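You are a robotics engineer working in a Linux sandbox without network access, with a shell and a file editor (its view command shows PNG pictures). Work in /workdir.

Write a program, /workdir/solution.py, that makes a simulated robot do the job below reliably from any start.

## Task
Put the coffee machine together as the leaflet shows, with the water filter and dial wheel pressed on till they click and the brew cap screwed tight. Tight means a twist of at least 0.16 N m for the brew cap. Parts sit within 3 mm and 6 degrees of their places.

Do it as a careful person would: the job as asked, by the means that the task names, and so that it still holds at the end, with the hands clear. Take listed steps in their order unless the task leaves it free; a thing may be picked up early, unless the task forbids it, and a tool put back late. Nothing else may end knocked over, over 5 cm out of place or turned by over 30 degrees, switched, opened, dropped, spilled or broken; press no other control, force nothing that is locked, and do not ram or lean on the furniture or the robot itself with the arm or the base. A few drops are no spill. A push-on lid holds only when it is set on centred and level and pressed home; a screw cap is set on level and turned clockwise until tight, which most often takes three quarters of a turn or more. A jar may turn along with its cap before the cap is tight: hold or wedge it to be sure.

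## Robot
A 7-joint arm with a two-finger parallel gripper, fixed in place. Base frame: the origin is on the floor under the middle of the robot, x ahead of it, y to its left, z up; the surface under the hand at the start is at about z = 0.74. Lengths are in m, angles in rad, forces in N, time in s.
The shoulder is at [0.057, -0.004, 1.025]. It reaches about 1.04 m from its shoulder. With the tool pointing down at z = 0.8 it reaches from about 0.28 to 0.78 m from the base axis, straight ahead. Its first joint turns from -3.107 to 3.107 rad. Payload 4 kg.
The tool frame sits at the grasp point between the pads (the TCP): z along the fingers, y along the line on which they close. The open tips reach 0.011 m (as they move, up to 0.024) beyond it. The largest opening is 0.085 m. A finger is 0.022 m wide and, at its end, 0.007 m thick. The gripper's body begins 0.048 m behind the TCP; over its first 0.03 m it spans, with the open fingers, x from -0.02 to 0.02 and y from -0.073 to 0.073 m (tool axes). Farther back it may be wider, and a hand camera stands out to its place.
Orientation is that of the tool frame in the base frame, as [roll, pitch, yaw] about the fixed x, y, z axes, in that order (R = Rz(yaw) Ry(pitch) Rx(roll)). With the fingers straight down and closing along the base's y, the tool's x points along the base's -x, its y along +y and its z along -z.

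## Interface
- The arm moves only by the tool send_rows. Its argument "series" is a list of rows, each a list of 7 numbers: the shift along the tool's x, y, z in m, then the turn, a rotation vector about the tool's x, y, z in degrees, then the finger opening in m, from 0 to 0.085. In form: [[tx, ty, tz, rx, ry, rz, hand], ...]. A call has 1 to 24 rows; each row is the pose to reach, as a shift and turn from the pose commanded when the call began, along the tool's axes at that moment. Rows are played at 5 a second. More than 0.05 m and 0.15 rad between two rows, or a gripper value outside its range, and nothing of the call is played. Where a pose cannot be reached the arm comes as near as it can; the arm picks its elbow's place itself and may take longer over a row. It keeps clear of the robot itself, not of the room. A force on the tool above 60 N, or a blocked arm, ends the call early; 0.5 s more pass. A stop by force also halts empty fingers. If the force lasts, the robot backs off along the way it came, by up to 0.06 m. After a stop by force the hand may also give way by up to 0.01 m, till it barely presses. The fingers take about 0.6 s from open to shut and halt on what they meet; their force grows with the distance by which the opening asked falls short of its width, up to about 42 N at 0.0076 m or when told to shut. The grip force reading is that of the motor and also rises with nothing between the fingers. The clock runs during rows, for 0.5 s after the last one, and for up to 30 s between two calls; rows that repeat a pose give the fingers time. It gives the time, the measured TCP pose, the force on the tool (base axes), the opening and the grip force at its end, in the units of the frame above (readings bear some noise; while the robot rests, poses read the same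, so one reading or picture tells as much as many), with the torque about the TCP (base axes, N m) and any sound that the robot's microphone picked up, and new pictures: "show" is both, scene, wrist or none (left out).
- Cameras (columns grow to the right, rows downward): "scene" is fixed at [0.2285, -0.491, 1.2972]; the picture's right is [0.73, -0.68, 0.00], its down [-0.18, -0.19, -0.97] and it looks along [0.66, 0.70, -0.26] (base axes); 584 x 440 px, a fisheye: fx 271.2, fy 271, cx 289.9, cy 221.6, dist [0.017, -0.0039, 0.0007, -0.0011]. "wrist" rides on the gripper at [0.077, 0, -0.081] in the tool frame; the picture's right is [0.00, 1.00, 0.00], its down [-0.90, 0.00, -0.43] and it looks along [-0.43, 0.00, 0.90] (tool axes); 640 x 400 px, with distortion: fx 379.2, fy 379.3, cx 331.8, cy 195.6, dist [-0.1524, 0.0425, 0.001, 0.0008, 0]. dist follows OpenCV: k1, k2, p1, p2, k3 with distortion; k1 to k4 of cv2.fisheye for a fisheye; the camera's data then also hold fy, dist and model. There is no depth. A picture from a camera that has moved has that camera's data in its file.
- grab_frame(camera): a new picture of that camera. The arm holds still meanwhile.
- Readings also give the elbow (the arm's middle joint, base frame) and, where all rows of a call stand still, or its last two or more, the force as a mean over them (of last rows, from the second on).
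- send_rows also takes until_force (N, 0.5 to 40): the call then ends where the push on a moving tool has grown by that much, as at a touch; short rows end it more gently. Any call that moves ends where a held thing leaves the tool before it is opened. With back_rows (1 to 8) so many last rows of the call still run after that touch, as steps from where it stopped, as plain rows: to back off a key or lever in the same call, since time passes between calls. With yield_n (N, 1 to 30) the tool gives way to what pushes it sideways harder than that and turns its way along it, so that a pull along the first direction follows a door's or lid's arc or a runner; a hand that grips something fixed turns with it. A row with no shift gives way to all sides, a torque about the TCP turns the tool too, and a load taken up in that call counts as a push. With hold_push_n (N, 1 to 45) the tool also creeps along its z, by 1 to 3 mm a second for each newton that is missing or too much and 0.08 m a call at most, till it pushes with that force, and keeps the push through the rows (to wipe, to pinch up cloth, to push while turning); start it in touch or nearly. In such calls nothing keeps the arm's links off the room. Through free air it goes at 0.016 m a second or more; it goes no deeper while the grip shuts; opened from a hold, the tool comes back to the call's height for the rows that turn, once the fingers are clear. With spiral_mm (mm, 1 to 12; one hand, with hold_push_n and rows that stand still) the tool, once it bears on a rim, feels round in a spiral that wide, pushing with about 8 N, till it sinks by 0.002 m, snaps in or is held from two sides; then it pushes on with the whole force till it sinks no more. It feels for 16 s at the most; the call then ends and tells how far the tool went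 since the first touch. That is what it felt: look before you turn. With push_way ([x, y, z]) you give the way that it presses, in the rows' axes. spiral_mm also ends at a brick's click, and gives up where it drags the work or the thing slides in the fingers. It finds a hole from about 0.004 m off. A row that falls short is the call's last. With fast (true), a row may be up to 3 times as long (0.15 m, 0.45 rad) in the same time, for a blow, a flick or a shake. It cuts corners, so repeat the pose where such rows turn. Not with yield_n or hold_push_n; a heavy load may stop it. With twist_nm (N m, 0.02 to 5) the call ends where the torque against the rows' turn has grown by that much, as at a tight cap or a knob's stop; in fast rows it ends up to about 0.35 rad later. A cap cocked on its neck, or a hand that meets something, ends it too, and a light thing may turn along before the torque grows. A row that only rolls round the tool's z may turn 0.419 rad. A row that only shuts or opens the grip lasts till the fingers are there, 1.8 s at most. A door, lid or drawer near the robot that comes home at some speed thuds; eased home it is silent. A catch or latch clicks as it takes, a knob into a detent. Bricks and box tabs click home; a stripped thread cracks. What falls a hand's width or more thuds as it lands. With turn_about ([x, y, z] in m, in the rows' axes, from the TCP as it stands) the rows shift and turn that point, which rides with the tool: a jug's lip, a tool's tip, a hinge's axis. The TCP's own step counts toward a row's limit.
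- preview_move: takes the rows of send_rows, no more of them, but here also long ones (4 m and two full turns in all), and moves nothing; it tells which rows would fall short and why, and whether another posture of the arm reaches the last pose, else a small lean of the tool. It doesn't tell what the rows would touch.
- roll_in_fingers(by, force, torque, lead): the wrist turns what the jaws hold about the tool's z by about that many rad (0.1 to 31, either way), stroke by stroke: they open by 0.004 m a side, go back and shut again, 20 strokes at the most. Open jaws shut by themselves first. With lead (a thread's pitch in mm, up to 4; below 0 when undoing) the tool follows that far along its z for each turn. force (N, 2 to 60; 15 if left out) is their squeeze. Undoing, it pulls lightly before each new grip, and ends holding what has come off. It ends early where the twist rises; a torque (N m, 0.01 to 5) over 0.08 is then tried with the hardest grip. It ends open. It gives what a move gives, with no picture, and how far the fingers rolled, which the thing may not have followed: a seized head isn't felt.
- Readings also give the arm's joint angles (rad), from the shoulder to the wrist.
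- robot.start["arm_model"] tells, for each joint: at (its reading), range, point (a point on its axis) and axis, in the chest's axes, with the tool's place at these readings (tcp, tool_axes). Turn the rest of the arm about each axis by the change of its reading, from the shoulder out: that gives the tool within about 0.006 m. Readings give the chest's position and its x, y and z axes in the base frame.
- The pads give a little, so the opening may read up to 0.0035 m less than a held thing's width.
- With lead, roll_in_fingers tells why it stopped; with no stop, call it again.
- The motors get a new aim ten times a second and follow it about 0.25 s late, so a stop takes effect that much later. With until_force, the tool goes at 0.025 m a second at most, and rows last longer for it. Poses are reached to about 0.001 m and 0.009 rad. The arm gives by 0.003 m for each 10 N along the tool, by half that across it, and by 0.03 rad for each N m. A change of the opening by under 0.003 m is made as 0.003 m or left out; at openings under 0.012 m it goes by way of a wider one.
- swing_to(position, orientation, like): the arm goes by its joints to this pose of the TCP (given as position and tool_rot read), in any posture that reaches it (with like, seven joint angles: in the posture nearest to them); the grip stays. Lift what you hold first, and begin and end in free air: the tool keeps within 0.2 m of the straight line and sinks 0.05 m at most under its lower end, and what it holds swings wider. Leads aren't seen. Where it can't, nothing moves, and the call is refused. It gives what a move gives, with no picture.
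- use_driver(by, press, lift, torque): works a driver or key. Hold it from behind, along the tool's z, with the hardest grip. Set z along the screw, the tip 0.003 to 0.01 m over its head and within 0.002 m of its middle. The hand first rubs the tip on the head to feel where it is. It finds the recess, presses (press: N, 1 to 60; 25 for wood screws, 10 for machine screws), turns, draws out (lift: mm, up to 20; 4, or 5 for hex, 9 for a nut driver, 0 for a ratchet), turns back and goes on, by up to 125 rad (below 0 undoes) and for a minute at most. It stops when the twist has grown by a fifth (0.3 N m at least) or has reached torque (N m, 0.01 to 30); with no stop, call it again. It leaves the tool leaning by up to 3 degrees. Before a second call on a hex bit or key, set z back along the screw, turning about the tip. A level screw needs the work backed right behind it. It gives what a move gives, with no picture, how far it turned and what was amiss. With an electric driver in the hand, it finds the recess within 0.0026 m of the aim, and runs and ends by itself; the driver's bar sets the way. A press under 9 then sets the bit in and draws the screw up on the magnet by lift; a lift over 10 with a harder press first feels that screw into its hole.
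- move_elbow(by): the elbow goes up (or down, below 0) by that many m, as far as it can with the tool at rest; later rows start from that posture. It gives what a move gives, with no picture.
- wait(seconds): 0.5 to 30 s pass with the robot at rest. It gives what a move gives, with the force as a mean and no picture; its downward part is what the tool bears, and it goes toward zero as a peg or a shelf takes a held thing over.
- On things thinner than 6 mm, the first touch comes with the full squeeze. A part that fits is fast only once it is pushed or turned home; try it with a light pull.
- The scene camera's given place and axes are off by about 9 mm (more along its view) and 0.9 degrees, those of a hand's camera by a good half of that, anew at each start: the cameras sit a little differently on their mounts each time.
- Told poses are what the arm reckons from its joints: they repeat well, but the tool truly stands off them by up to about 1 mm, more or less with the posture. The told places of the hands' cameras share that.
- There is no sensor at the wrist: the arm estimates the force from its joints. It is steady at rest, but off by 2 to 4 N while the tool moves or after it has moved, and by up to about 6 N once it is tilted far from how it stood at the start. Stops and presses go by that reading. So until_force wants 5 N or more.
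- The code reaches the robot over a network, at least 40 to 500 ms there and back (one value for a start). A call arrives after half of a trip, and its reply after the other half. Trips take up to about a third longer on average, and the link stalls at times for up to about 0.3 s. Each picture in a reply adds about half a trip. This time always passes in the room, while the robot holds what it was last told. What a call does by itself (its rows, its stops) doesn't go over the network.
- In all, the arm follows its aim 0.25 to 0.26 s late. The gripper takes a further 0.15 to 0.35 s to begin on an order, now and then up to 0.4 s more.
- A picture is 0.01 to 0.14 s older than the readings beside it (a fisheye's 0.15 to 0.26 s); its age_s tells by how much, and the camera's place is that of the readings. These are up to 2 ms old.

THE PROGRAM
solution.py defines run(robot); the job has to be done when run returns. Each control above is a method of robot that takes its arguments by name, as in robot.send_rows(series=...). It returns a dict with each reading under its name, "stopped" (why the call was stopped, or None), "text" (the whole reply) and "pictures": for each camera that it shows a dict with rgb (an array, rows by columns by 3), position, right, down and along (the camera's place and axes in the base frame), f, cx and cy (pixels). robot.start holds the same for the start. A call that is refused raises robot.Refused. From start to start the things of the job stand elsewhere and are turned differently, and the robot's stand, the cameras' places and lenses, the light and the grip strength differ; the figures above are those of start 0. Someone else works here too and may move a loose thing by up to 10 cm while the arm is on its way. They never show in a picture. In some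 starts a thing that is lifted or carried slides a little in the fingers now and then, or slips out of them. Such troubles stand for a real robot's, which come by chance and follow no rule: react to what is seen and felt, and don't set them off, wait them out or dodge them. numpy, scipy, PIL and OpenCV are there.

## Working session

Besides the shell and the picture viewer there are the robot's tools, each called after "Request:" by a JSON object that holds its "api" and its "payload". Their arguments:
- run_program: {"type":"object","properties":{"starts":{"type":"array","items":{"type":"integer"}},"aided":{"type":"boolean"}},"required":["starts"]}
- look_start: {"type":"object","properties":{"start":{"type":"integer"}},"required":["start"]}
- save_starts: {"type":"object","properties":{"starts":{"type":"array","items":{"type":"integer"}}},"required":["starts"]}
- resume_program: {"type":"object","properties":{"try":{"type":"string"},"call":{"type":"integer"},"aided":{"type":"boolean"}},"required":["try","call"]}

Start 0 reads:
t: 0.0
position: [0.4558, 0.0618, 1.0433]
tool_rot: [-3.14, 0.002, 3.142]
force: [0.0, 0.0, 0.0]
moment: [0.0, 0.0, 0.0]
width: 0.0852
grasp_force: 0.0
joint angles: [-0.646, 0.478, -1.22, 1.576, 0.456, 1.407, 2.529]
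elbow: [0.204, -0.121, 1.4011]
chest position: [0.0001, -0.0001, 1.0247]
chest axes: [[1.0, -0.0002, 0.0], [0.0002, 1.0, 0.0], [0.0, 0.0, 1.0]]
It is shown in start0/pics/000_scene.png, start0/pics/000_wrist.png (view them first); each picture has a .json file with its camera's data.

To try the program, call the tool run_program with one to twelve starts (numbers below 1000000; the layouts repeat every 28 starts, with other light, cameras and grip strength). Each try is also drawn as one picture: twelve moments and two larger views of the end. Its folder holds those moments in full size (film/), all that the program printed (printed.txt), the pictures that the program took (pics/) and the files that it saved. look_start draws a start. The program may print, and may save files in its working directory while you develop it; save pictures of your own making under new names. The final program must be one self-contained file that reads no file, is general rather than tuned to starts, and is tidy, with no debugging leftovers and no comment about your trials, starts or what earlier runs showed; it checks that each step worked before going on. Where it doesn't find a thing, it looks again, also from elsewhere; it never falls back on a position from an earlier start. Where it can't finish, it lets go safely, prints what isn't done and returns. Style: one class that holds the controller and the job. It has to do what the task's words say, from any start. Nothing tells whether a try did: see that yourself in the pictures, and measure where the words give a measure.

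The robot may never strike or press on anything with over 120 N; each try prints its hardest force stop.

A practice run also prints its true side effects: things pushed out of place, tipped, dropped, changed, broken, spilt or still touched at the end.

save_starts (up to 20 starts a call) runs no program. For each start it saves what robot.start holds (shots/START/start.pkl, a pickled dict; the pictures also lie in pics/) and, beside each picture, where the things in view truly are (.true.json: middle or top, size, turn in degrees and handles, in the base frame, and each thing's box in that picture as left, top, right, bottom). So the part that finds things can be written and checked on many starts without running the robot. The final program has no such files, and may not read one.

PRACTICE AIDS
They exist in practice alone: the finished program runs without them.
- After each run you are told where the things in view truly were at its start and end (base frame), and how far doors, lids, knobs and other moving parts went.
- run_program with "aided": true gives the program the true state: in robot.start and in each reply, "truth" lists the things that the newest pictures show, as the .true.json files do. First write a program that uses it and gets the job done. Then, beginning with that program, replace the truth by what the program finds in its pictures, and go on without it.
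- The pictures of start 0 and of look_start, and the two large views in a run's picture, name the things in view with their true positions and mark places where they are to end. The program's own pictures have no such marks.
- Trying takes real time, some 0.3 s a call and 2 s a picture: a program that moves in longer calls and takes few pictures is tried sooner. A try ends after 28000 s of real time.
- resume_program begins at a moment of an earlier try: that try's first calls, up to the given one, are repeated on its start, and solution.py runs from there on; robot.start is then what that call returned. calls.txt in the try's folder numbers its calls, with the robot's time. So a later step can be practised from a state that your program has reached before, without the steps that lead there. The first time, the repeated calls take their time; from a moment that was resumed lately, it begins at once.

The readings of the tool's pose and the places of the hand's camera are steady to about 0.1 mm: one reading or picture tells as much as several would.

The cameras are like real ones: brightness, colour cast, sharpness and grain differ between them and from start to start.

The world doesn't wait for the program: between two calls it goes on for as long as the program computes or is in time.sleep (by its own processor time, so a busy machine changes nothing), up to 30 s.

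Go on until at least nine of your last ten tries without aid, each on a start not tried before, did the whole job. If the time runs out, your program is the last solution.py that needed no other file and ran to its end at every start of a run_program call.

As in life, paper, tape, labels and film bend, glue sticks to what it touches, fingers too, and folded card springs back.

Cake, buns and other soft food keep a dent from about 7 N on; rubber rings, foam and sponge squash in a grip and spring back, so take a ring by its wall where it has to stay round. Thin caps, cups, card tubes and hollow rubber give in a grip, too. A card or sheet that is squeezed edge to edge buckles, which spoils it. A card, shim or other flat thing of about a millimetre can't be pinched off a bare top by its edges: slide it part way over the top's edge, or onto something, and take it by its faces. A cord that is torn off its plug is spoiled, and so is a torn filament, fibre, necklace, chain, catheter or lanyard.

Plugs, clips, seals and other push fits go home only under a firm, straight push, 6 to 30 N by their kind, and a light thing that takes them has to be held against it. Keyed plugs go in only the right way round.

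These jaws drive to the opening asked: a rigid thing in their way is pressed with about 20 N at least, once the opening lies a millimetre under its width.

```bash
cd /workdir; ls -laR . | head -50; cat start0/pics/*.json; nproc; python3 -c "import cv2, scipy, numpy; print(cv2.__version__, scipy.__version__, numpy.__version__)"; pip list 2>/dev/null
```

```text
.:
total 16
drwxr-xr-x  4 agent agent 4096 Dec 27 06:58 .
drwxr-xr-x 22 root  root  4096 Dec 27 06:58 ..
drwxr-xr-x  2 agent agent 4096 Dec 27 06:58 pics
drwxr-xr-x  3 agent agent 4096 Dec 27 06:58 start0

./pics:
total 8
drwxr-xr-x 2 agent agent 4096 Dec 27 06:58 .
drwxr-xr-x 4 agent agent 4096 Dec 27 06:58 ..

./start0:
total 12
drwxr-xr-x 3 agent agent 4096 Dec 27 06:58 .
drwxr-xr-x 4 agent agent 4096 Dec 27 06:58 ..
drwxr-xr-x 2 agent agent 4096 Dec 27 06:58 pics

./start0/pics:
total 696
drwxr-xr-x 2 agent agent   4096 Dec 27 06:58 .
drwxr-xr-x 3 agent agent   4096 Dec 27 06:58 ..
-rw-r--r-- 1 agent agent    273 Jan  1  1970 000_scene.json
-rw-r--r-- 1 agent agent 357033 Jan  1  1970 000_scene.png
-rw-r--r-- 1 agent agent    273 Jan  1  1970 000_wrist.json
-rw-r--r-- 1 agent agent 332824 Jan  1  1970 000_wrist.png
{"position": [0.2285, -0.491, 1.2972], "right": [0.7291, -0.6844, 0.0], "down": [-0.1775, -0.1891, -0.9658], "along": [0.661, 0.7041, -0.2594], "f": 271.2, "cx": 289.9, "cy": 221.6, "fy": 271.0, "dist": [0.017, -0.0039, 0.0007, -0.0011], "model": "fisheye", "age_s": 0.169}{"position": [0.3794, 0.0626, 1.1238], "right": [-0.0008, 1.0, -0.001], "down": [0.9023, 0.0011, 0.4313], "along": [0.4314, -0.0005, -0.9022], "f": 379.2, "cx": 331.8, "cy": 195.6, "fy": 379.3, "dist": [-0.1524, 0.0425, 0.001, 0.0008, 0], "model": "radial", "age_s": 0.095}2
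4.12.0 1.16.1 2.3.5
```

View /workdir/start0/pics/000_scene.png

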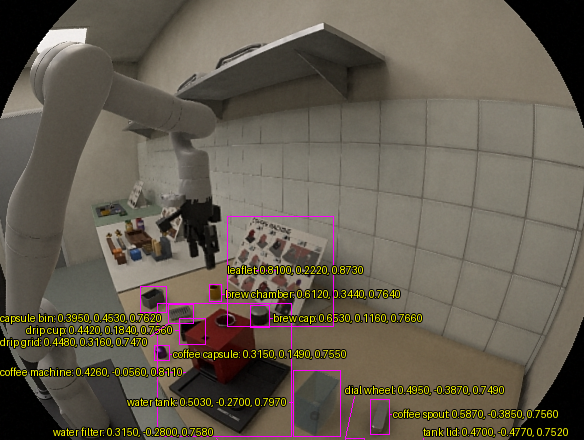

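View /workdir/start0/pics/000_wrist.png

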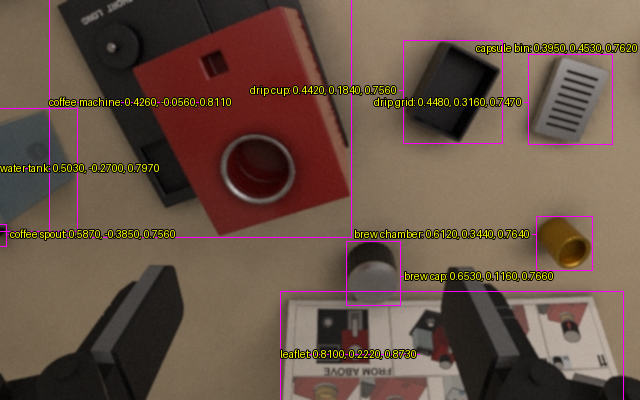

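Request:
{"api": "save_starts", "payload": {"starts": [0,1,2,3,4,5,6,7,8,9,10,11,12,13]}}

```text
shots/0: start.pkl, pics/000_scene.true.json, pics/000_wrist.true.json
shots/1: start.pkl, pics/000_scene.true.json, pics/000_wrist.true.json
shots/2: start.pkl, pics/000_scene.true.json, pics/000_wrist.true.json
shots/3: start.pkl, pics/000_scene.true.json, pics/000_wrist.true.json
shots/4: start.pkl, pics/000_scene.true.json, pics/000_wrist.true.json
shots/5: start.pkl, pics/000_scene.true.json, pics/000_wrist.true.json
shots/6: start.pkl, pics/000_scene.true.json, pics/000_wrist.true.json
shots/7: start.pkl, pics/000_scene.true.json, pics/000_wrist.true.json
shots/8: start.pkl, pics/000_scene.true.json, pics/000_wrist.true.json
shots/9: start.pkl, pics/000_scene.true.json, pics/000_wrist.true.json
shots/10: start.pkl, pics/000_scene.true.json, pics/000_wrist.true.json
shots/11: start.pkl, pics/000_scene.true.json, pics/000_wrist.true.json
shots/12: start.pkl, pics/000_scene.true.json, pics/000_wrist.true.json
shots/13: start.pkl, pics/000_scene.true.json, pics/000_wrist.true.json
```

Request:
{"api": "look_start", "payload": {"start": 1}}

```text
t: 0.0
position: [0.4999, -0.2077, 1.0409]
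tool_rot: [3.14, 0.0, 3.141]
force: [0.0, 0.0, 0.0]
moment: [0.0, 0.0, 0.0]
width: 0.0853
grasp_force: 0.0
joint angles: [-0.059, 0.471, 0.632, 1.332, -0.276, 1.426, -2.464]
elbow: [0.254, -0.0179, 1.398]
chest position: [0.0, -0.0001, 1.0248]
chest axes: [[1.0, 0.0, 0.0], [0.0, 1.0, 0.0], [0.0, 0.0, 1.0]]
pictures: runs/002_start1/pics/000_scene.png, runs/002_start1/pics/000_wrist.png
```

```bash
cd /workdir; cat shots/0/pics/000_scene.true.json | python3 -m json.tool | head -400; python3 -c "
import pickle
d=pickle.load(open('shots/0/start.pkl','rb'))
for k,v in d.items():
    if k!='pictures': print(k, v)
for k,v in d['pictures'].items():
    print(k, {a:(b if a!='rgb' else b.shape) for a,b in v.items()})
"; ls -R shots/0 runs
```

```text
{
    "time_s": 0.0,
    "things": [
        {
            "name": "coffee machine",
            "centre": [
                0.426,
                -0.056,
                0.811
            ],
            "size": [
                0.22,
                0.232,
                0.143
            ],
            "yaw": -71.0,
            "tilt": 0,
            "foot_top_z": [
                0.74,
                0.883
            ],
            "box": [
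                157,
                303,
                291,
                436
            ]
        },
        {
            "name": "capsule bin",
            "centre": [
                0.395,
                0.453,
                0.762
            ],
            "size": [
                0.056,
                0.087,
                0.045
            ],
            "yaw": 109.0,
            "tilt": 0,
            "foot_top_z": [
                0.74,
                0.785
            ],
            "box": [
                140,
                286,
                166,
                312
            ]
        },
        {
            "name": "drip cup",
            "centre": [
                0.442,
                0.184,
                0.756
            ],
            "size": [
                0.058,
                0.08,
                0.032
            ],
            "yaw": -113.0,
            "tilt": 0,
            "foot_top_z": [
                0.74,
                0.772
            ],
            "box": [
                179,
                318,
                205,
                344
            ]
        },
        {
            "name": "drip grid",
            "centre": [
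                0.448,
                0.316,
                0.747
            ],
            "size": [
                0.058,
                0.08,
                0.014
            ],
            "yaw": 79.0,
            "tilt": 0,
            "foot_top_z": [
                0.74,
                0.754
            ],
            "box": [
                168,
                304,
                193,
                323
            ]
        },
        {
            "name": "water tank",
            "centre": [
                0.503,
                -0.27,
                0.797
            ],
            "size": [
                0.085,
                0.058,
                0.115
            ],
            "yaw": 11.0,
            "tilt": 0,
            "foot_top_z": [
                0.74,
                0.855
            ],
            "box": [
                293,
                370,
                340,
                436
            ]
        },
        {
            "name": "tank lid",
            "centre": [
                0.47,
                -0.477,
                0.752
            ],
            "size": [
                0.085,
                0.058,
                0.025
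            ],
            "yaw": 119.0,
            "tilt": 0,
            "foot_top_z": [
                0.74,
                0.765
            ],
            "box": [
                354,
                453,
                419,
                501
            ]
        },
        {
            "name": "brew chamber",
            "centre": [
                0.612,
                0.344,
                0.764
            ],
            "size": [
                0.044,
                0.044,
                0.048
            ],
            "yaw": -76.0,
            "tilt": 0,
            "foot_top_z": [
                0.74,
                0.788
            ],
            "box": [
                209,
                284,
                221,
                301
            ]
        },
        {
            "name": "coffee capsule",
            "centre": [
                0.315,
                0.149,
                0.755
            ],
            "size": [
                0.032,
                0.032,
                0.03
            ],
            "yaw": 47.0,
            "tilt": 0,
            "foot_top_z": [
                0.74,
                0.77
            ],
            "box": [
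                154,
                345,
                169,
                360
            ]
        },
        {
            "name": "coffee spout",
            "centre": [
                0.587,
                -0.385,
                0.756
            ],
            "size": [
                0.024,
                0.078,
                0.032
            ],
            "yaw": 112.0,
            "tilt": 0,
            "foot_top_z": [
                0.74,
                0.772
            ],
            "box": [
                370,
                399,
                389,
                434
            ]
        },
        {
            "name": "water filter",
            "centre": [
                0.315,
                -0.28,
                0.758
            ],
            "size": [
                0.036,
                0.036,
                0.099
            ],
            "yaw": -76.0,
            "tilt": 90,
            "foot_top_z": [
                0.74,
                0.776
            ],
            "box": [
                220,
                445,
                273,
                483
            ]
        },
        {
            "name": "brew cap",
            "centre": [
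                0.653,
                0.116,
                0.766
            ],
            "size": [
                0.06,
                0.06,
                0.052
            ],
            "yaw": 59.0,
            "tilt": 0,
            "foot_top_z": [
                0.74,
                0.792
            ],
            "box": [
                250,
                305,
                269,
                327
            ]
        },
        {
            "name": "dial wheel",
            "centre": [
                0.495,
                -0.387,
                0.749
            ],
            "size": [
                0.032,
                0.032,
                0.019
            ],
            "yaw": 15.0,
            "tilt": 0,
            "foot_top_z": [
                0.74,
                0.759
            ],
            "box": [
                345,
                438,
                364,
                456
            ]
        },
        {
            "name": "leaflet",
            "centre": [
                0.81,
                0.222,
                0.873
            ],
            "size": [
                0.42,
                0.193,
                0.265
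            ],
            "yaw": -91.0,
            "tilt": 0,
            "foot_top_z": [
                0.74,
                1.005
            ],
            "box": [
                227,
                216,
                333,
                326
            ]
        }
    ]
}
stopped None
text t: 0.0
position: [0.4558, 0.0618, 1.0433]
tool_rot: [-3.14, 0.002, 3.142]
force: [0.0, 0.0, 0.0]
moment: [0.0, 0.0, 0.0]
width: 0.0852
grasp_force: 0.0
joint angles: [-0.646, 0.478, -1.22, 1.576, 0.456, 1.407, 2.529]
elbow: [0.204, -0.121, 1.4011]
chest position: [0.0001, -0.0001, 1.0247]
chest axes: [[1.0, -0.0002, 0.0], [0.0002, 1.0, 0.0], [0.0, 0.0, 1.0]]
t 0.0
position [0.4558, 0.0618, 1.0433]
tool_rot [-3.14, 0.002, 3.142]
force [0.0, 0.0, 0.0]
moment [0.0, 0.0, 0.0]
width 0.0852
grasp_force 0.0
joint angles [-0.646, 0.478, -1.22, 1.576, 0.456, 1.407, 2.529]
elbow [0.204, -0.121, 1.4011]
chest position [0.0001, -0.0001, 1.0247]
chest axes [[1.0, -0.0002, 0.0], [0.0002, 1.0, 0.0], [0.0, 0.0, 1.0]]
arm_model {'at': [-0.64577, 0.4777, -1.21911, 1.57568, 0.45553, 1.40708, 2.52898], 'range': [[-3.05433, 3.05433], [-2.19911, 2.19911], [-3.05433, 3.05433], [0.03491, 2.53073], [-3.05433, 3.05433], [-2.04204, 2.04204], [-3.05433, 3.05433]], 'point': [[0.06, 0.0, -0.1284], [0.0568, -0.0043, 0.0], [0.1302, -0.0676, 0.1868], [0.2045, -0.1209, 0.3764], [0.3699, 0.0023, 0.3452], [0.4553, 0.0625, 0.328], [0.4555, 0.0623, 0.1605]], 'axis': [[0.0, 0.0, 1.0], [0.6018, 0.7986, 0.0], [-0.3672, 0.2767, -0.888], [-0.4585, 0.7768, 0.4317], [-0.8074, -0.567, 0.1628], [-0.5751, 0.8181, -0.0027], [-0.0017, 0.0021, 1.0]], 'slides': [False, False, False, False, False, False, False], 'tcp': [0.4557, 0.062, 0.0185], 'tool_axes': [[-1.0, -0.0001, -0.0017], [-0.0001, 1.0, -0.0021], [0.0017, -0.0021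, -1.0]]}
scene {'position': array([ 0.2285, -0.491 ,  1.2972]), 'right': array([ 0.7291, -0.6844,  0.    ]), 'down': array([-0.1775, -0.1891, -0.9658]), 'along': array([ 0.661 ,  0.7041, -0.2594]), 'f': 271.2, 'cx': 289.9, 'cy': 221.6, 'fy': 271.0, 'dist': array([ 0.017 , -0.0039,  0.0007, -0.0011]), 'model': 'fisheye', 'age_s': 0.169, 'rgb': (440, 584, 3)}
wrist {'position': array([0.3794, 0.0626, 1.1238]), 'right': array([-8.e-04,  1.e+00, -1.e-03]), 'down': array([0.9023, 0.0011, 0.4313]), 'along': array([ 4.314e-01, -5.000e-04, -9.022e-01]), 'f': 379.2, 'cx': 331.8, 'cy': 195.6, 'fy': 379.3, 'dist': array([-0.1524,  0.0425,  0.001 ,  0.0008,  0.    ]), 'model': 'radial', 'age_s': 0.095, 'rgb': (400, 640, 3)}
runs:
002_start1

runs/002_start1:
pics

runs/002_start1/pics:
000_scene.json
000_scene.png
000_wrist.json
000_wrist.png

shots/0:
pics
start.pkl

shots/0/pics:
000_scene.json
000_scene.png
000_scene.true.json
000_wrist.json
000_wrist.png
000_wrist.true.json
```

View /workdir/runs/002_start1/pics/000_scene.png

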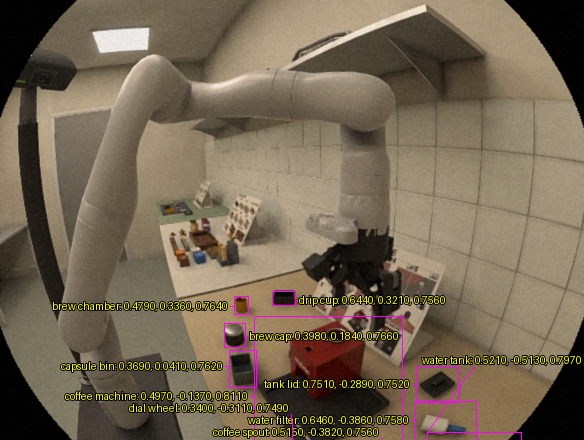

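View /workdir/runs/002_start1/pics/000_wrist.png

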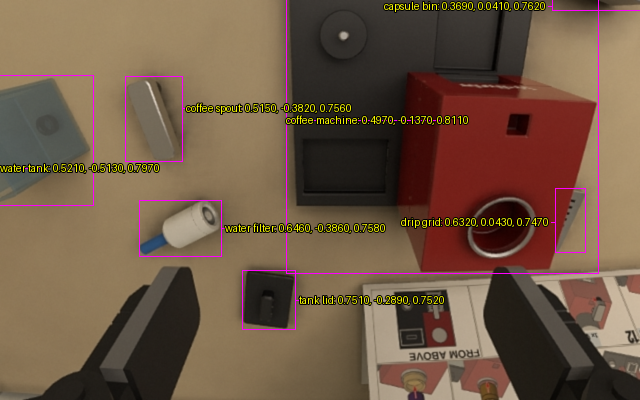

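Request:
{"api": "save_starts", "payload": {"starts": [14,15,16,17,18,19,20,21,22,23,24,25,26,27]}}

```text
shots/14: start.pkl, pics/000_scene.true.json, pics/000_wrist.true.json
shots/15: start.pkl, pics/000_scene.true.json, pics/000_wrist.true.json
shots/16: start.pkl, pics/000_scene.true.json, pics/000_wrist.true.json
shots/17: start.pkl, pics/000_scene.true.json, pics/000_wrist.true.json
shots/18: start.pkl, pics/000_scene.true.json, pics/000_wrist.true.json
shots/19: start.pkl, pics/000_scene.true.json, pics/000_wrist.true.json
shots/20: start.pkl, pics/000_scene.true.json, pics/000_wrist.true.json
shots/21: start.pkl, pics/000_scene.true.json, pics/000_wrist.true.json
shots/22: start.pkl, pics/000_scene.true.json, pics/000_wrist.true.json
shots/23: start.pkl, pics/000_scene.true.json, pics/000_wrist.true.json
shots/24: start.pkl, pics/000_scene.true.json, pics/000_wrist.true.json
shots/25: start.pkl, pics/000_scene.true.json, pics/000_wrist.true.json
shots/26: start.pkl, pics/000_scene.true.json, pics/000_wrist.true.json
shots/27: start.pkl, pics/000_scene.true.json, pics/000_wrist.true.json
```

```bash
cd /workdir; cat > tab.py <<'E'
import json,pickle,glob,os
for s in range(28):
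    if not os.path.exists(f'shots/{s}'): continue
    d=pickle.load(open(f'shots/{s}/start.pkl','rb'))
    th={}
    keys=set()
    for c in ('scene','wrist'):
        j=json.load(open(f'shots/{s}/pics/000_{c}.true.json'))
        for t in j['things']: th[t['name']]=t; keys|=set(t)
    print('==',s,d['position'],d['pictures']['scene']['position'],d['chest position'],keys-{'name','centre','size','yaw','tilt','foot_top_z','box'})
    for n in sorted(th):
        t=th[n]; print('   %-15s'%n,t['centre'],t['size'],t['yaw'],t['tilt'],t['foot_top_z'])
E
python3 tab.py | head -130
```

```text
== 0 [0.4558, 0.0618, 1.0433] [ 0.2285 -0.491   1.2972] [0.0001, -0.0001, 1.0247] set()
   brew cap        [0.653, 0.116, 0.766] [0.06, 0.06, 0.052] 59.0 0 [0.74, 0.792]
   brew chamber    [0.612, 0.344, 0.764] [0.044, 0.044, 0.048] -76.0 0 [0.74, 0.788]
   capsule bin     [0.395, 0.453, 0.762] [0.056, 0.087, 0.045] 109.0 0 [0.74, 0.785]
   coffee capsule  [0.315, 0.149, 0.755] [0.032, 0.032, 0.03] 47.0 0 [0.74, 0.77]
   coffee machine  [0.426, -0.056, 0.811] [0.22, 0.232, 0.143] -71.0 0 [0.74, 0.883]
   coffee spout    [0.587, -0.385, 0.756] [0.024, 0.078, 0.032] 112.0 0 [0.74, 0.772]
   dial wheel      [0.495, -0.387, 0.749] [0.032, 0.032, 0.019] 15.0 0 [0.74, 0.759]
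   drip cup        [0.442, 0.184, 0.756] [0.058, 0.08, 0.032] -113.0 0 [0.74, 0.772]
   drip grid       [0.448, 0.316, 0.747] [0.058, 0.08, 0.014] 79.0 0 [0.74, 0.754]
   leaflet         [0.81, 0.222, 0.873] [0.42, 0.193, 0.265] -91.0 0 [0.74, 1.005]
   tank lid        [0.47, -0.477, 0.752] [0.085, 0.058, 0.025] 119.0 0 [0.74, 0.765]
   water filter    [0.315, -0.28, 0.758] [0.036, 0.036, 0.099] -76.0 90 [0.74, 0.776]
   water tank      [0.503, -0.27, 0.797] [0.085, 0.058, 0.115] 11.0 0 [0.74, 0.855]
== 1 [0.4999, -0.2077, 1.0409] [ 0.2262 -0.4893  1.2973] [0.0, -0.0001, 1.0248] set()
   brew cap        [0.398, 0.184, 0.766] [0.06, 0.06, 0.052] -107.0 0 [0.74, 0.792]
   brew chamber    [0.479, 0.336, 0.764] [0.044, 0.044, 0.048] -34.0 0 [0.74, 0.788]
   capsule bin     [0.369, 0.041, 0.762] [0.056, 0.087, 0.045] 167.0 0 [0.74, 0.785]
   coffee machine  [0.497, -0.137, 0.811] [0.22, 0.232, 0.143] -90.0 0 [0.74, 0.883]
   coffee spout    [0.515, -0.382, 0.756] [0.024, 0.078, 0.032] -78.0 0 [0.74, 0.772]
   dial wheel      [0.34, -0.311, 0.749] [0.032, 0.032, 0.019] -142.0 0 [0.74, 0.759]
   drip cup        [0.644, 0.321, 0.756] [0.058, 0.08, 0.032] -122.0 0 [0.74, 0.772]
   drip grid       [0.632, 0.043, 0.747] [0.058, 0.08, 0.014] 81.0 0 [0.74, 0.754]
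   tank lid        [0.751, -0.289, 0.752] [0.085, 0.058, 0.025] -9.0 0 [0.74, 0.765]
   water filter    [0.646, -0.386, 0.758] [0.036, 0.036, 0.099] -62.0 90 [0.74, 0.776]
   water tank      [0.521, -0.513, 0.797] [0.085, 0.058, 0.115] 17.0 0 [0.74, 0.855]
== 2 [0.4393, -0.1364, 1.0615] [ 0.057  -0.493   1.4526] [-0.0, -0.0, 1.0249] set()
   brew cap        [0.554, 0.16, 0.766] [0.06, 0.06, 0.052] 59.0 0 [0.74, 0.792]
   brew chamber    [0.692, -0.053, 0.764] [0.044, 0.044, 0.048] 136.0 0 [0.74, 0.788]
   capsule bin     [0.346, 0.097, 0.762] [0.056, 0.087, 0.045] 118.0 0 [0.74, 0.785]
   coffee capsule  [0.31, 0.273, 0.755] [0.032, 0.032, 0.03] 119.0 0 [0.74, 0.77]
   coffee machine  [0.463, -0.083, 0.811] [0.22, 0.232, 0.143] -90.0 0 [0.74, 0.883]
   coffee spout    [0.306, -0.105, 0.756] [0.024, 0.078, 0.032] 14.0 0 [0.74, 0.772]
   dial wheel      [0.337, -0.334, 0.749] [0.032, 0.032, 0.019] -116.0 0 [0.74, 0.759]
   drip cup        [0.611, 0.341, 0.756] [0.058, 0.08, 0.032] -16.0 0 [0.74, 0.772]
   drip grid       [0.388, 0.228, 0.747] [0.058, 0.08, 0.014] -20.0 0 [0.74, 0.754]
   tank lid        [0.58, -0.417, 0.752] [0.085, 0.058, 0.025] 150.0 0 [0.74, 0.765]
   water filter    [0.632, -0.18, 0.758] [0.036, 0.036, 0.099] -96.0 90 [0.74, 0.776]
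   water tank      [0.599, -0.312, 0.797] [0.085, 0.058, 0.115] -5.0 0 [0.74, 0.855]
== 3 [0.4165, 0.1218, 1.0331] [ 0.2158 -0.4879  1.3003] [-0.0001, -0.0, 1.0248] set()
   brew cap        [0.134, 0.631, 0.766] [0.06, 0.06, 0.052] -26.0 0 [0.74, 0.792]
   capsule bin     [0.035, 0.515, 0.762] [0.056, 0.087, 0.045] 66.0 0 [0.74, 0.785]
   coffee capsule  [0.239, 0.708, 0.755] [0.032, 0.032, 0.03] -166.0 0 [0.74, 0.77]
   coffee machine  [0.34, 0.408, 0.811] [0.22, 0.232, 0.143] -42.0 0 [0.74, 0.883]
   coffee spout    [0.473, 0.28, 0.756] [0.024, 0.078, 0.032] -112.0 0 [0.74, 0.772]
   dial wheel      [0.619, 0.274, 0.749] [0.032, 0.032, 0.019] -9.0 0 [0.74, 0.759]
   drip cup        [0.173, 0.49, 0.756] [0.058, 0.08, 0.032] -18.0 0 [0.74, 0.772]
   drip grid       [0.0, 0.649, 0.747] [0.058, 0.08, 0.014] -34.0 0 [0.74, 0.754]
   tank lid        [0.688, 0.098, 0.752] [0.085, 0.058, 0.025] -179.0 0 [0.74, 0.765]
   water filter    [0.538, 0.218, 0.758] [0.036, 0.036, 0.099] -125.0 90 [0.74, 0.776]
   water tank      [0.603, 0.398, 0.797] [0.085, 0.058, 0.115] -150.0 0 [0.74, 0.855]
== 4 [0.1526, 0.3438, 1.0964] [0.0582 0.504  1.4515] [0.0, 0.0001, 1.0248] set()
   brew cap        [0.041, 0.508, 0.766] [0.06, 0.06, 0.052] -162.0 0 [0.74, 0.792]
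   brew chamber    [0.191, 0.537, 0.764] [0.044, 0.044, 0.048] 135.0 0 [0.74, 0.788]
   capsule bin     [0.139, 0.412, 0.762] [0.056, 0.087, 0.045] -84.0 0 [0.74, 0.785]
   coffee capsule  [0.047, 0.647, 0.755] [0.032, 0.032, 0.03] 72.0 0 [0.74, 0.77]
   coffee machine  [0.428, 0.418, 0.811] [0.22, 0.232, 0.143] 45.0 0 [0.74, 0.883]
   coffee spout    [0.555, 0.278, 0.756] [0.024, 0.078, 0.032] 179.0 0 [0.74, 0.772]
   dial wheel      [0.673, 0.119, 0.749] [0.032, 0.032, 0.019] 0.0 0 [0.74, 0.759]
   drip cup        [0.289, 0.658, 0.756] [0.058, 0.08, 0.032] -170.0 0 [0.74, 0.772]
   drip grid       [0.095, 0.758, 0.747] [0.058, 0.08, 0.014] 78.0 0 [0.74, 0.754]
   tank lid        [0.454, 0.187, 0.752] [0.085, 0.058, 0.025] -39.0 0 [0.74, 0.765]
   water filter    [0.626, 0.224, 0.758] [0.036, 0.036, 0.099] 171.0 90 [0.74, 0.776]
   water tank      [0.725, 0.426, 0.797] [0.085, 0.058, 0.115] 109.0 0 [0.74, 0.855]
== 5 [0.4337, 0.1539, 1.1069] [ 0.0559 -0.5006  1.4492] [-0.0001, 0.0001, 1.0247] set()
   brew cap        [0.586, 0.159, 0.766] [0.06, 0.06, 0.052] -22.0 0 [0.74, 0.792]
   brew chamber    [0.441, 0.223, 0.764] [0.044, 0.044, 0.048] -179.0 0 [0.74, 0.788]
   capsule bin     [0.313, 0.179, 0.762] [0.056, 0.087, 0.045] 59.0 0 [0.74, 0.785]
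   coffee capsule  [0.571, 0.259, 0.755] [0.032, 0.032, 0.03] -133.0 0 [0.74, 0.77]
   coffee machine  [0.447, -0.087, 0.811] [0.22, 0.232, 0.143] -90.0 0 [0.74, 0.883]
   coffee spout    [0.587, -0.357, 0.756] [0.024, 0.078, 0.032] -68.0 0 [0.74, 0.772]
   dial wheel      [0.307, -0.383, 0.749] [0.032, 0.032, 0.019] -29.0 0 [0.74, 0.759]
   drip cup        [0.443, 0.098, 0.756] [0.058, 0.08, 0.032] 27.0 0 [0.74, 0.772]
   drip grid       [0.387, 0.352, 0.747] [0.058, 0.08, 0.014] 93.0 0 [0.74, 0.754]
   tank lid        [0.416, -0.477, 0.752] [0.085, 0.058, 0.025] -117.0 0 [0.74, 0.765]
   water filter    [0.557, -0.261, 0.758] [0.036, 0.036, 0.099] 44.0 90 [0.74, 0.776]
   water tank      [0.343, -0.296, 0.797] [0.085, 0.058, 0.115] 41.0 0 [0.74, 0.855]
== 6 [0.2944, -0.3528, 1.1025] [ 0.407  -0.4943  1.2914] [0.0002, -0.0, 1.0249] set()
   brew cap        [0.482, 0.131, 0.766] [0.06, 0.06, 0.052] -72.0 0 [0.74, 0.792]
   brew chamber    [0.475, 0.009, 0.764] [0.044, 0.044, 0.048] -3.0 0 [0.74, 0.788]
   capsule bin     [0.358, 0.227, 0.762] [0.056, 0.087, 0.045] 136.0 0 [0.74, 0.785]
   coffee capsule  [0.356, 0.055, 0.755] [0.032, 0.032, 0.03] 159.0 0 [0.74, 0.77]
   coffee machine  [0.693, -0.17, 0.811] [0.22, 0.232, 0.143] -22.0 0 [0.74, 0.883]
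   coffee spout    [0.442, -0.058, 0.756] [0.024, 0.078, 0.032] 116.0 0 [0.74, 0.772]
   dial wheel      [0.463, -0.154, 0.749] [0.032, 0.032, 0.019] 75.0 0 [0.74, 0.759]
   drip cup        [0.603, 0.138, 0.756] [0.058, 0.08, 0.032] -121.0 0 [0.74, 0.772]
   drip grid       [0.354, 0.349, 0.747] [0.058, 0.08, 0.014] -115.0 0 [0.74, 0.754]
   tank lid        [0.438, -0.496, 0.752] [0.085, 0.058, 0.025] -43.0 0 [0.74, 0.765]
   water filter    [0.558, -0.437, 0.758] [0.036, 0.036, 0.099] -102.0 90 [0.74, 0.776]
   water tank      [0.396, -0.378, 0.797] [0.085, 0.058, 0.115] 118.0 0 [0.74, 0.855]
== 7 [0.4677, 0.2771, 1.04] [0.2182 0.6466 1.4483] [-0.0001, 0.0001, 1.025] set()
   brew cap        [0.168, 0.798, 0.766] [0.06, 0.06, 0.052] 126.0 0 [0.74, 0.792]
   brew chamber    [0.015, 0.745, 0.764] [0.044, 0.044, 0.048] -124.0 0 [0.74, 0.788]
   capsule bin     [0.071, 0.603, 0.762] [0.056, 0.087, 0.045] 89.0 0 [0.74, 0.785]
   coffee capsule  [0.136, 0.436, 0.755] [0.032, 0.032, 0.03] 168.0 0 [0.74, 0.77]
   coffee machine  [0.4, 0.4, 0.811] [0.22, 0.232, 0.143] -35.0 0 [0.74, 0.883]
   coffee spout    [0.458, 0.192, 0.756] [0.024, 0.078, 0.032] -53.0 0 [0.74, 0.772]
   dial wheel      [0.28, 0.247, 0.749] [0.032, 0.032, 0.019] 76.0 0 [0.74, 0.759]
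   drip cup        [0.212, 0.493, 0.756] [0.058, 0.08, 0.032] -143.0 0 [0.74, 0.772]
   drip grid       [0.311, 0.625, 0.747] [0.058, 0.08, 0.014] -58.0 0 [0.74, 0.754]
   tank lid        [0.523, 0.053, 0.752] [0.085, 0.058, 0.025] -124.0 0 [0.74, 0.765]
   water filter    [0.619, 0.298, 0.758] [0.036, 0.036, 0.099] -171.0 90 [0.74, 0.776]
   water tank      [0.697, 0.129, 0.797] [0.085, 0.058, 0.115] -10.0 0 [0.74, 0.855]
== 8 [0.395, -0.1704, 1.1304] [0.4012 0.6375 1.4582] [-0.0001, 0.0, 1.0247] set()
   brew cap        [0.555, 0.348, 0.766] [0.06, 0.06, 0.052] -132.0 0 [0.74, 0.792]
   brew chamber    [0.605, 0.491, 0.764] [0.044, 0.044, 0.048] 77.0 0 [0.74, 0.788]
   capsule bin     [0.316, 0.38, 0.762] [0.056, 0.087, 0.045] -151.0 0 [0.74, 0.785]
   coffee machine  [0.535, 0.138, 0.811] [0.22, 0.232, 0.143] 10.0 0 [0.74, 0.883]
   coffee spout    [0.654, -0.049, 0.756] [0.024, 0.078, 0.032] -127.0 0 [0.74, 0.772]
   dial wheel      [0.368, -0.136, 0.749] [0.032, 0.032, 0.019] 11.0 0 [0.74, 0.759]
   drip cup        [0.339, 0.19, 0.756] [0.058, 0.08, 0.032] -42.0 0 [0.74, 0.772]
   drip grid       [0.416, 0.38, 0.747] [0.058, 0.08, 0.014] -170.0 0 [0.74, 0.754]
   tank lid        [0.534, -0.071, 0.752] [0.085, 0.058, 0.025] 27.0 0 [0.74, 0.765]
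   water filter    [0.527, -0.199, 0.758] [0.036, 0.036, 0.099] -120.0 90 [0.74, 0.776]
   water tank      [0.296, -0.02, 0.797] [0.085, 0.058, 0.115] 18.0 0 [0.74, 0.855]
== 9 [0.4506, -0.0168, 1.039] [0.0602 0.5001 1.4529] [0.0001, -0.0001, 1.0249] set()
   brew cap        [0.543, 0.485, 0.766] [0.06, 0.06, 0.052] 76.0 0 [0.74, 0.792]
   brew chamber    [0.329, 0.404, 0.764] [0.044, 0.044, 0.048] -178.0 0 [0.74, 0.788]
   capsule bin     [0.424, 0.442, 0.762] [0.056, 0.087, 0.045] 126.0 0 [0.74, 0.785]
   coffee capsule  [0.585, 0.231, 0.755] [0.032, 0.032, 0.03] 142.0 0 [0.74, 0.77]
   coffee machine  [0.537, 0.051, 0.811] [0.22, 0.232, 0.143] -97.0 0 [0.74, 0.883]
   coffee spout    [0.33, -0.155, 0.756] [0.024, 0.078, 0.032] 146.0 0 [0.74, 0.772]
   dial wheel      [0.468, -0.311, 0.749] [0.032, 0.032, 0.019] 179.0 0 [0.74, 0.759]
   drip cup        [0.378, 0.253, 0.756] [0.058, 0.08, 0.032] 153.0 0 [0.74, 0.772]
   drip grid       [0.548, 0.322, 0.747] [0.058, 0.08, 0.014] -20.0 0 [0.74, 0.754]
   tank lid        [0.499, -0.188, 0.752] [0.085, 0.058, 0.025] -71.0 0 [0.74, 0.765]
   water filter    [0.622, -0.301, 0.758] [0.036, 0.036, 0.099] -161.0 90 [0.74, 0.776]
   water tank      [0.689, -0.173, 0.797] [0.085, 0.058, 0.115] -114.0 0 [0.74, 0.855]
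== 10 [0.0996, 0.3627, 1.0763] [0.3933 0.6431 1.4521] [0.0, -0.0, 1.0248] set()
   brew cap        [0.186, 0.472, 0.766] [0.06, 0.06, 0.052] -122.0 0 [0.74, 0.792]Traceback (most recent call last):
  File "/workdir/tab.py", line 12, in <module>
    t=th[n]; print('   %-15s'%n,t['centre'],t['size'],t['yaw'],t['tilt'],t['foot_top_z'])
             ~~~~~^^^^^^^^^^^^^^^^^^^^^^^^^^^^^^^^^^^^^^^^^^^^^^^^^^^^^^^^^^^^^^^^^^^^^^^
BrokenPipeError: [Errno 32] Broken pipe
```

```bash
cd /workdir; cat > lay.py <<'E'
import json,pickle,glob,os,cv2,numpy as np
tiles=[]
ab={'brew cap':'cap','brew chamber':'cha','capsule bin':'bin','coffee capsule':'caps','coffee machine':'M','coffee spout':'sp','dial wheel':'dial','drip cup':'cup','drip grid':'grid','leaflet':'L','tank lid':'lid','water filter':'fil','water tank':'tank'}
for s in range(28):
    d=pickle.load(open(f'shots/{s}/start.pkl','rb'))
    th={}
    for c in ('scene','wrist'):
        j=json.load(open(f'shots/{s}/pics/000_{c}.true.json'))
        for t in j['things']: th[t['name']]=t
    im=np.full((300,400,3),255,np.uint8)
    S=210
    P=lambda x,y:(int(200-y*S),int(260-x*S))
    cv2.circle(im,P(0.057,0),int(.78*S),(200,200,200)); cv2.circle(im,P(0.057,0),5,(0,0,0),-1)
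    for n,t in th.items():
        a=np.radians(t['yaw']);R=np.array([[np.cos(a),-np.sin(a)],[np.sin(a),np.cos(a)]])
        sz=t['size'] if n!='water filter' else [0.036,0.099]
        pts=np.array([P(*(R@np.array([i*sz[0]/2,j*sz[1]/2])+t['centre'][:2])) for i,j in((1,1),(1,-1),(-1,-1),(-1,1))])
        cv2.polylines(im,[pts],True,(0,0,200) if n=='coffee machine' else (150,80,0))
        if n=='coffee machine': cv2.line(im,P(*t['centre'][:2]),P(*(R@[0,-.11]+t['centre'][:2])),(0,0,200),2)
        cv2.putText(im,ab.get(n,n),P(*t['centre'][:2]),0,0.35,(0,0,0))
    sc=d['pictures']['scene']; cv2.circle(im,P(*sc['position'][:2]),4,(0,160,0),-1); cv2.line(im,P(*sc['position'][:2]),P(*(sc['position']+.15*sc['along'])[:2]),(0,160,0))
    cv2.circle(im,P(*d['position'][:2]),3,(200,0,200),-1)
    cv2.putText(im,f'{s} n={len(th)}',(5,20),0,0.6,(0,0,0)); cv2.rectangle(im,(0,0),(399,299),(0,0,0))
    tiles.append(im)
    print(s,sorted(set(ab)-set(th)),[ (n,t['size'],t['tilt']) for n,t in th.items() if n not in ab], th['coffee machine']['size'],th['coffee machine']['foot_top_z'],[n for n,t in th.items() if t['tilt']!=0], np.round(sc['position'],2))
for k in range(2):
    T=tiles[k*16:k*16+16]; T+= [np.zeros_like(T[0])]*(16-len(T))
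    cv2.imwrite(f'lay{k}.png',np.vstack([np.hstack(T[i*4:i*4+4]) for i in range(4)]))
E
python3 lay.py
```

```text
0 [] [] [0.22, 0.232, 0.143] [0.74, 0.883] ['water filter'] [ 0.23 -0.49  1.3 ]
1 ['coffee capsule', 'leaflet'] [] [0.22, 0.232, 0.143] [0.74, 0.883] ['water filter'] [ 0.23 -0.49  1.3 ]
2 ['leaflet'] [] [0.22, 0.232, 0.143] [0.74, 0.883] ['water filter'] [ 0.06 -0.49  1.45]
3 ['brew chamber', 'leaflet'] [] [0.22, 0.232, 0.143] [0.74, 0.883] ['water filter'] [ 0.22 -0.49  1.3 ]
4 ['leaflet'] [] [0.22, 0.232, 0.143] [0.74, 0.883] ['water filter'] [0.06 0.5  1.45]
5 ['leaflet'] [] [0.22, 0.232, 0.143] [0.74, 0.883] ['water filter'] [ 0.06 -0.5   1.45]
6 ['leaflet'] [] [0.22, 0.232, 0.143] [0.74, 0.883] ['water filter'] [ 0.41 -0.49  1.29]
7 ['leaflet'] [] [0.22, 0.232, 0.143] [0.74, 0.883] ['water filter'] [0.22 0.65 1.45]
8 ['coffee capsule', 'leaflet'] [] [0.22, 0.232, 0.143] [0.74, 0.883] ['water filter'] [0.4  0.64 1.46]
9 ['leaflet'] [] [0.22, 0.232, 0.143] [0.74, 0.883] ['water filter'] [0.06 0.5  1.45]
10 ['leaflet'] [] [0.22, 0.232, 0.143] [0.74, 0.883] ['water filter'] [0.39 0.64 1.45]
11 ['leaflet'] [] [0.22, 0.232, 0.143] [0.74, 0.883] ['water filter'] [0.05 0.49 1.45]
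12 ['capsule bin', 'leaflet'] [] [0.22, 0.232, 0.143] [0.74, 0.883] ['water filter'] [ 0.23 -0.49  1.45]
13 ['leaflet'] [] [0.22, 0.232, 0.143] [0.74, 0.883] ['water filter'] [0.23 0.5  1.45]
14 ['leaflet'] [] [0.22, 0.232, 0.143] [0.74, 0.883] ['water filter'] [0.4  0.49 1.45]
15 ['leaflet'] [] [0.22, 0.232, 0.143] [0.74, 0.883] ['water filter'] [0.39 0.5  1.45]
16 ['dial wheel'] [] [0.22, 0.232, 0.143] [0.74, 0.883] ['water filter'] [ 0.39 -0.49  1.3 ]
17 ['leaflet'] [] [0.22, 0.232, 0.143] [0.74, 0.883] ['water filter'] [ 0.41 -0.49  1.3 ]
18 ['leaflet'] [] [0.22, 0.232, 0.143] [0.74, 0.883] ['water filter'] [0.41 0.65 1.45]
19 ['leaflet'] [] [0.22, 0.232, 0.143] [0.74, 0.883] ['water filter'] [0.39 0.64 1.45]
20 ['leaflet'] [] [0.22, 0.232, 0.143] [0.74, 0.883] ['water filter'] [0.4  0.64 1.3 ]
21 ['coffee capsule', 'leaflet'] [] [0.22, 0.232, 0.143] [0.74, 0.883] ['water filter'] [0.41 0.49 1.46]
22 ['leaflet'] [] [0.22, 0.232, 0.143] [0.74, 0.883] ['water filter'] [0.05 0.64 1.45]
23 ['leaflet'] [] [0.22, 0.232, 0.143] [0.74, 0.883] ['water filter'] [0.23 0.5  1.45]
24 ['leaflet'] [] [0.22, 0.232, 0.143] [0.74, 0.883] ['water filter'] [0.23 0.5  1.45]
25 ['leaflet'] [] [0.22, 0.232, 0.143] [0.74, 0.883] ['water filter'] [0.4  0.65 1.29]
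26 ['leaflet'] [] [0.22, 0.232, 0.143] [0.74, 0.883] ['water filter'] [0.06 0.5  1.45]
27 ['leaflet'] [] [0.22, 0.232, 0.143] [0.74, 0.883] ['water filter'] [ 0.41 -0.49  1.3 ]
```

View /workdir/lay0.png

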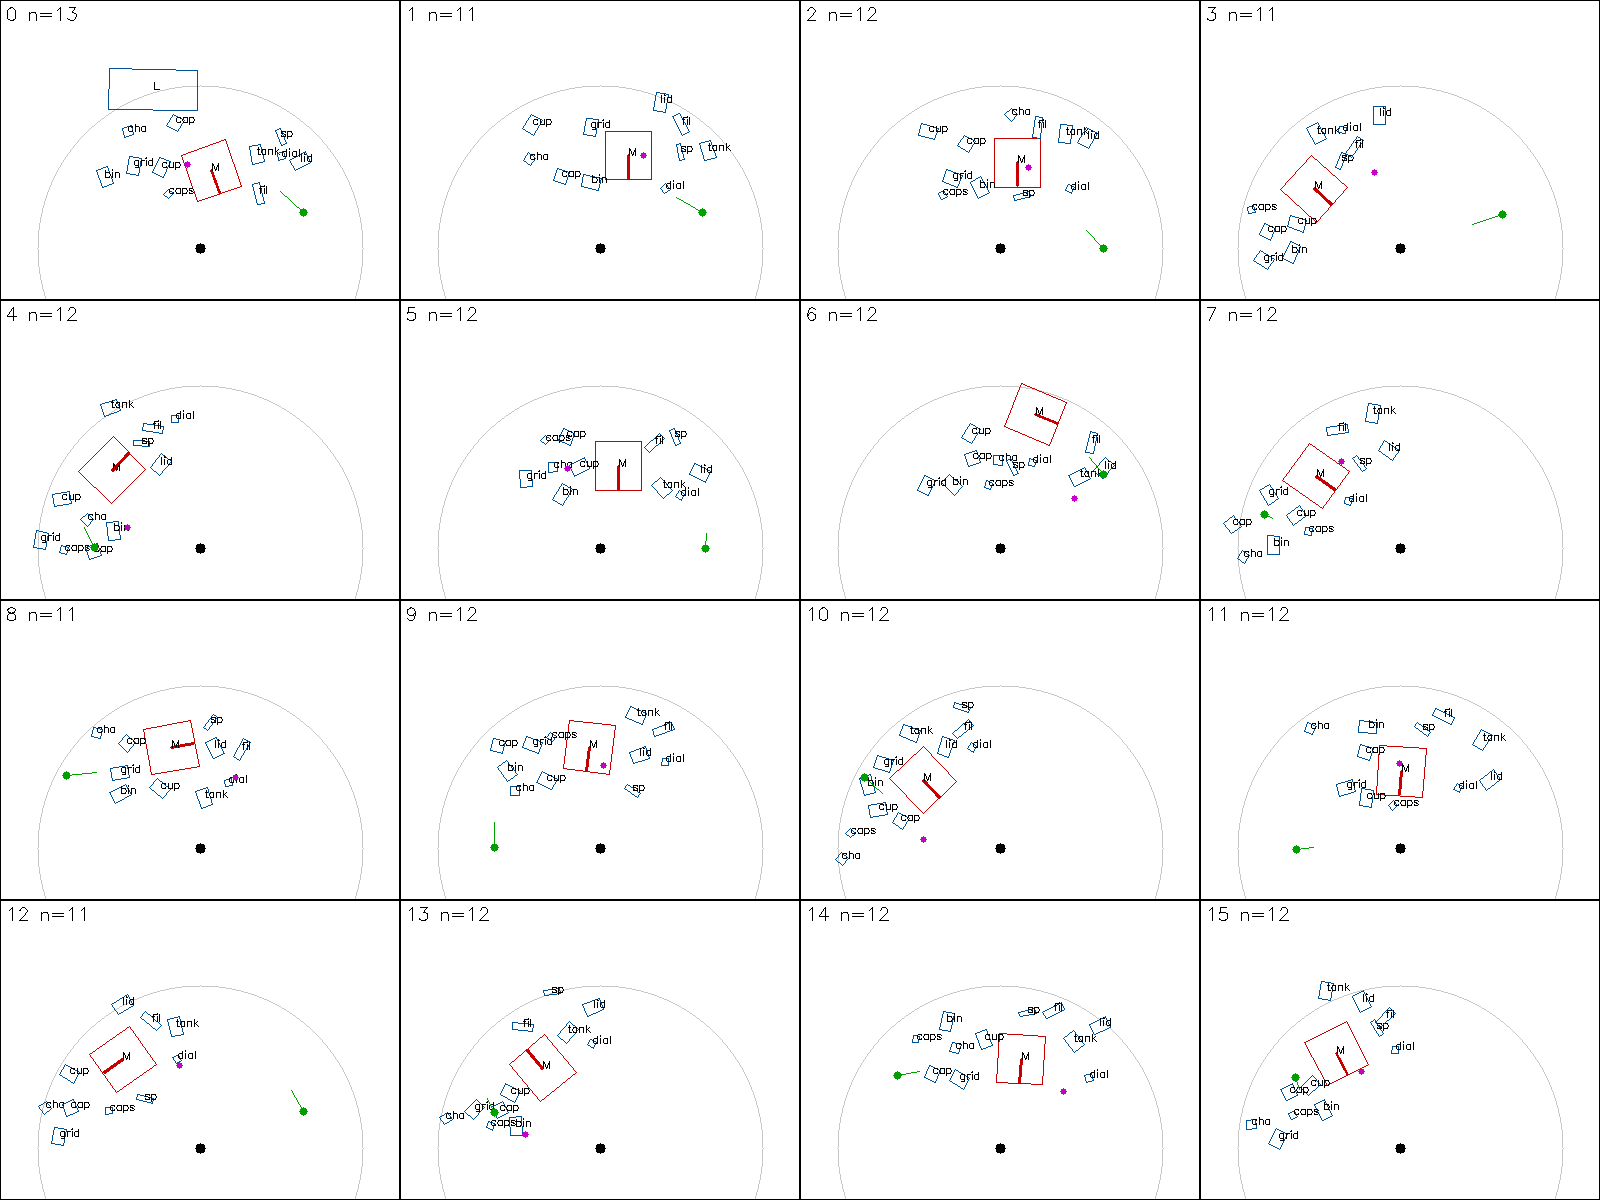

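View /workdir/lay1.png

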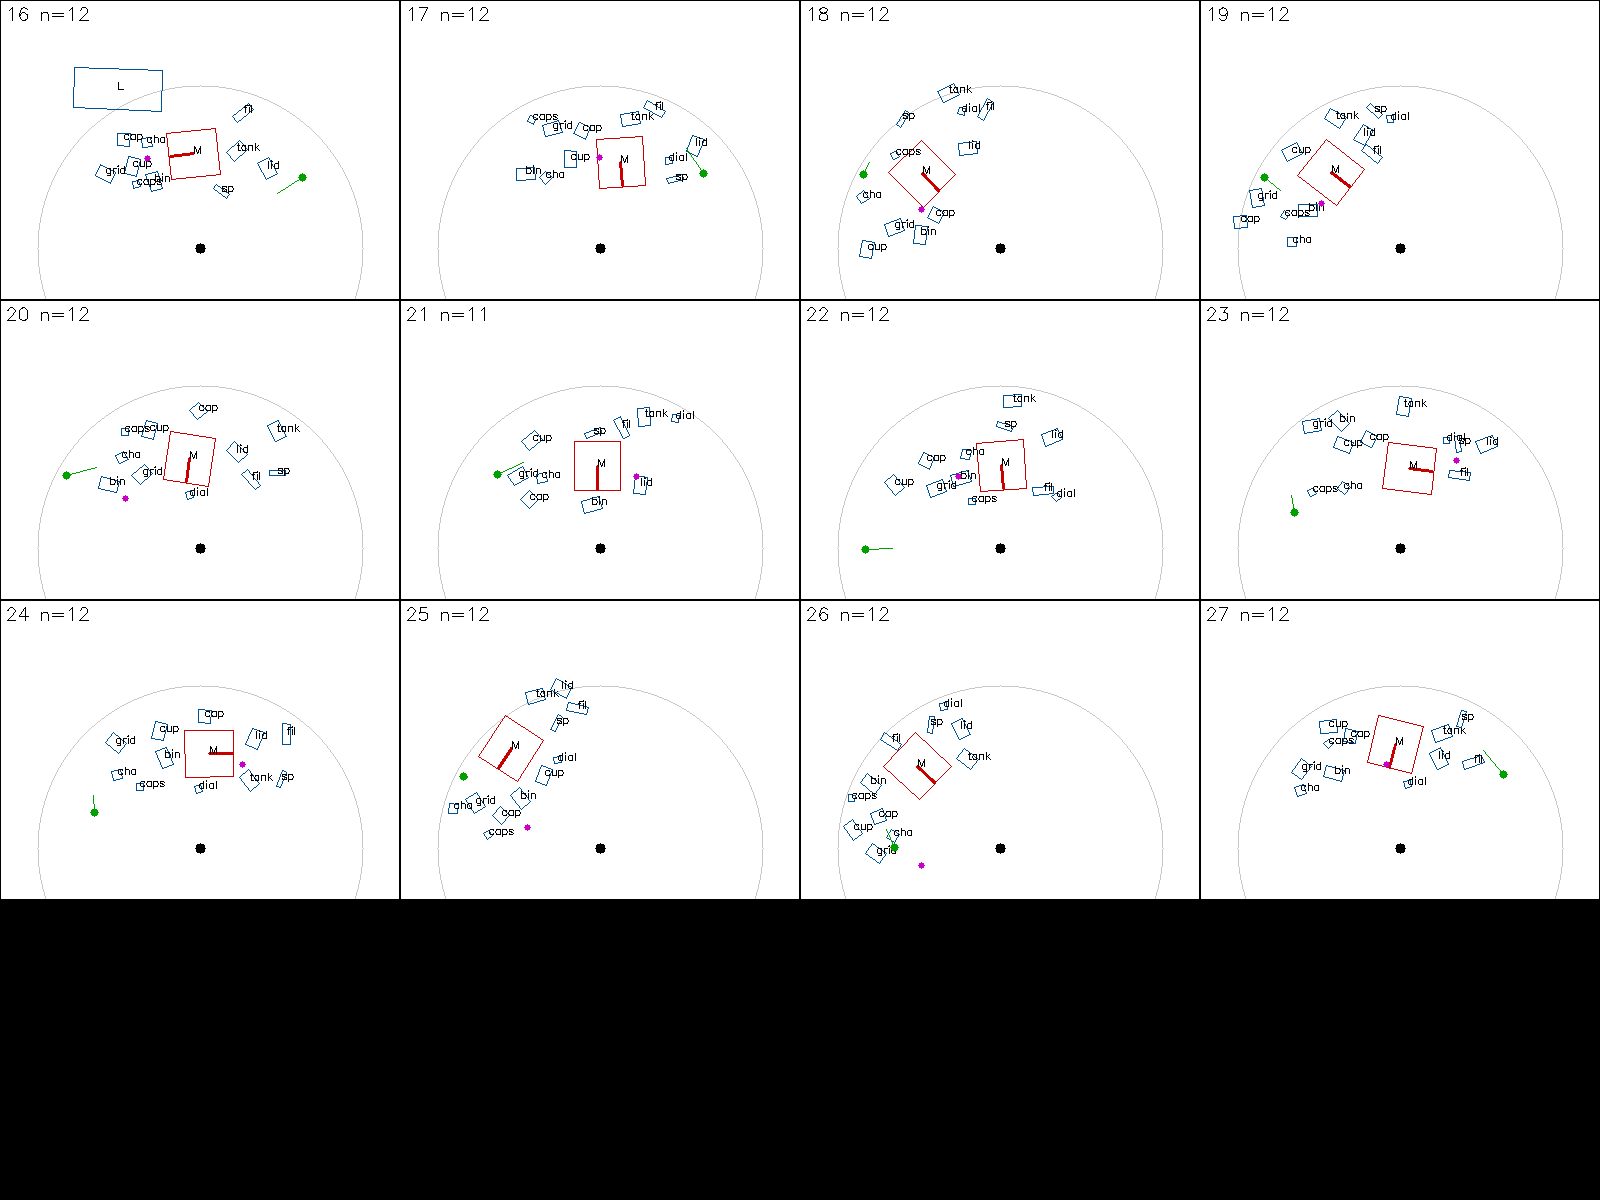

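```bash
cd /workdir; cat > mont.py <<'E'
import pickle,cv2,numpy as np
for c,(w,h) in (('wrist',(400,250)),('scene',(400,300))):
  for k in range(2):
    T=[]
    for s in range(k*16,min(28,k*16+16)):
        d=pickle.load(open(f'shots/{s}/start.pkl','rb'))
        im=cv2.resize(d['pictures'][c]['rgb'][...,::-1],(w,h),interpolation=cv2.INTER_AREA)
        cv2.putText(im,str(s),(5,20),0,0.6,(0,255,255)); T.append(im)
    T+= [np.zeros_like(T[0])]*(-len(T)%4)
    cv2.imwrite(f'm_{c}{k}.png',np.vstack([np.hstack(T[i*4:i*4+4]) for i in range(len(T)//4)]))
E
python3 mont.py
```

```text
(no output)
```

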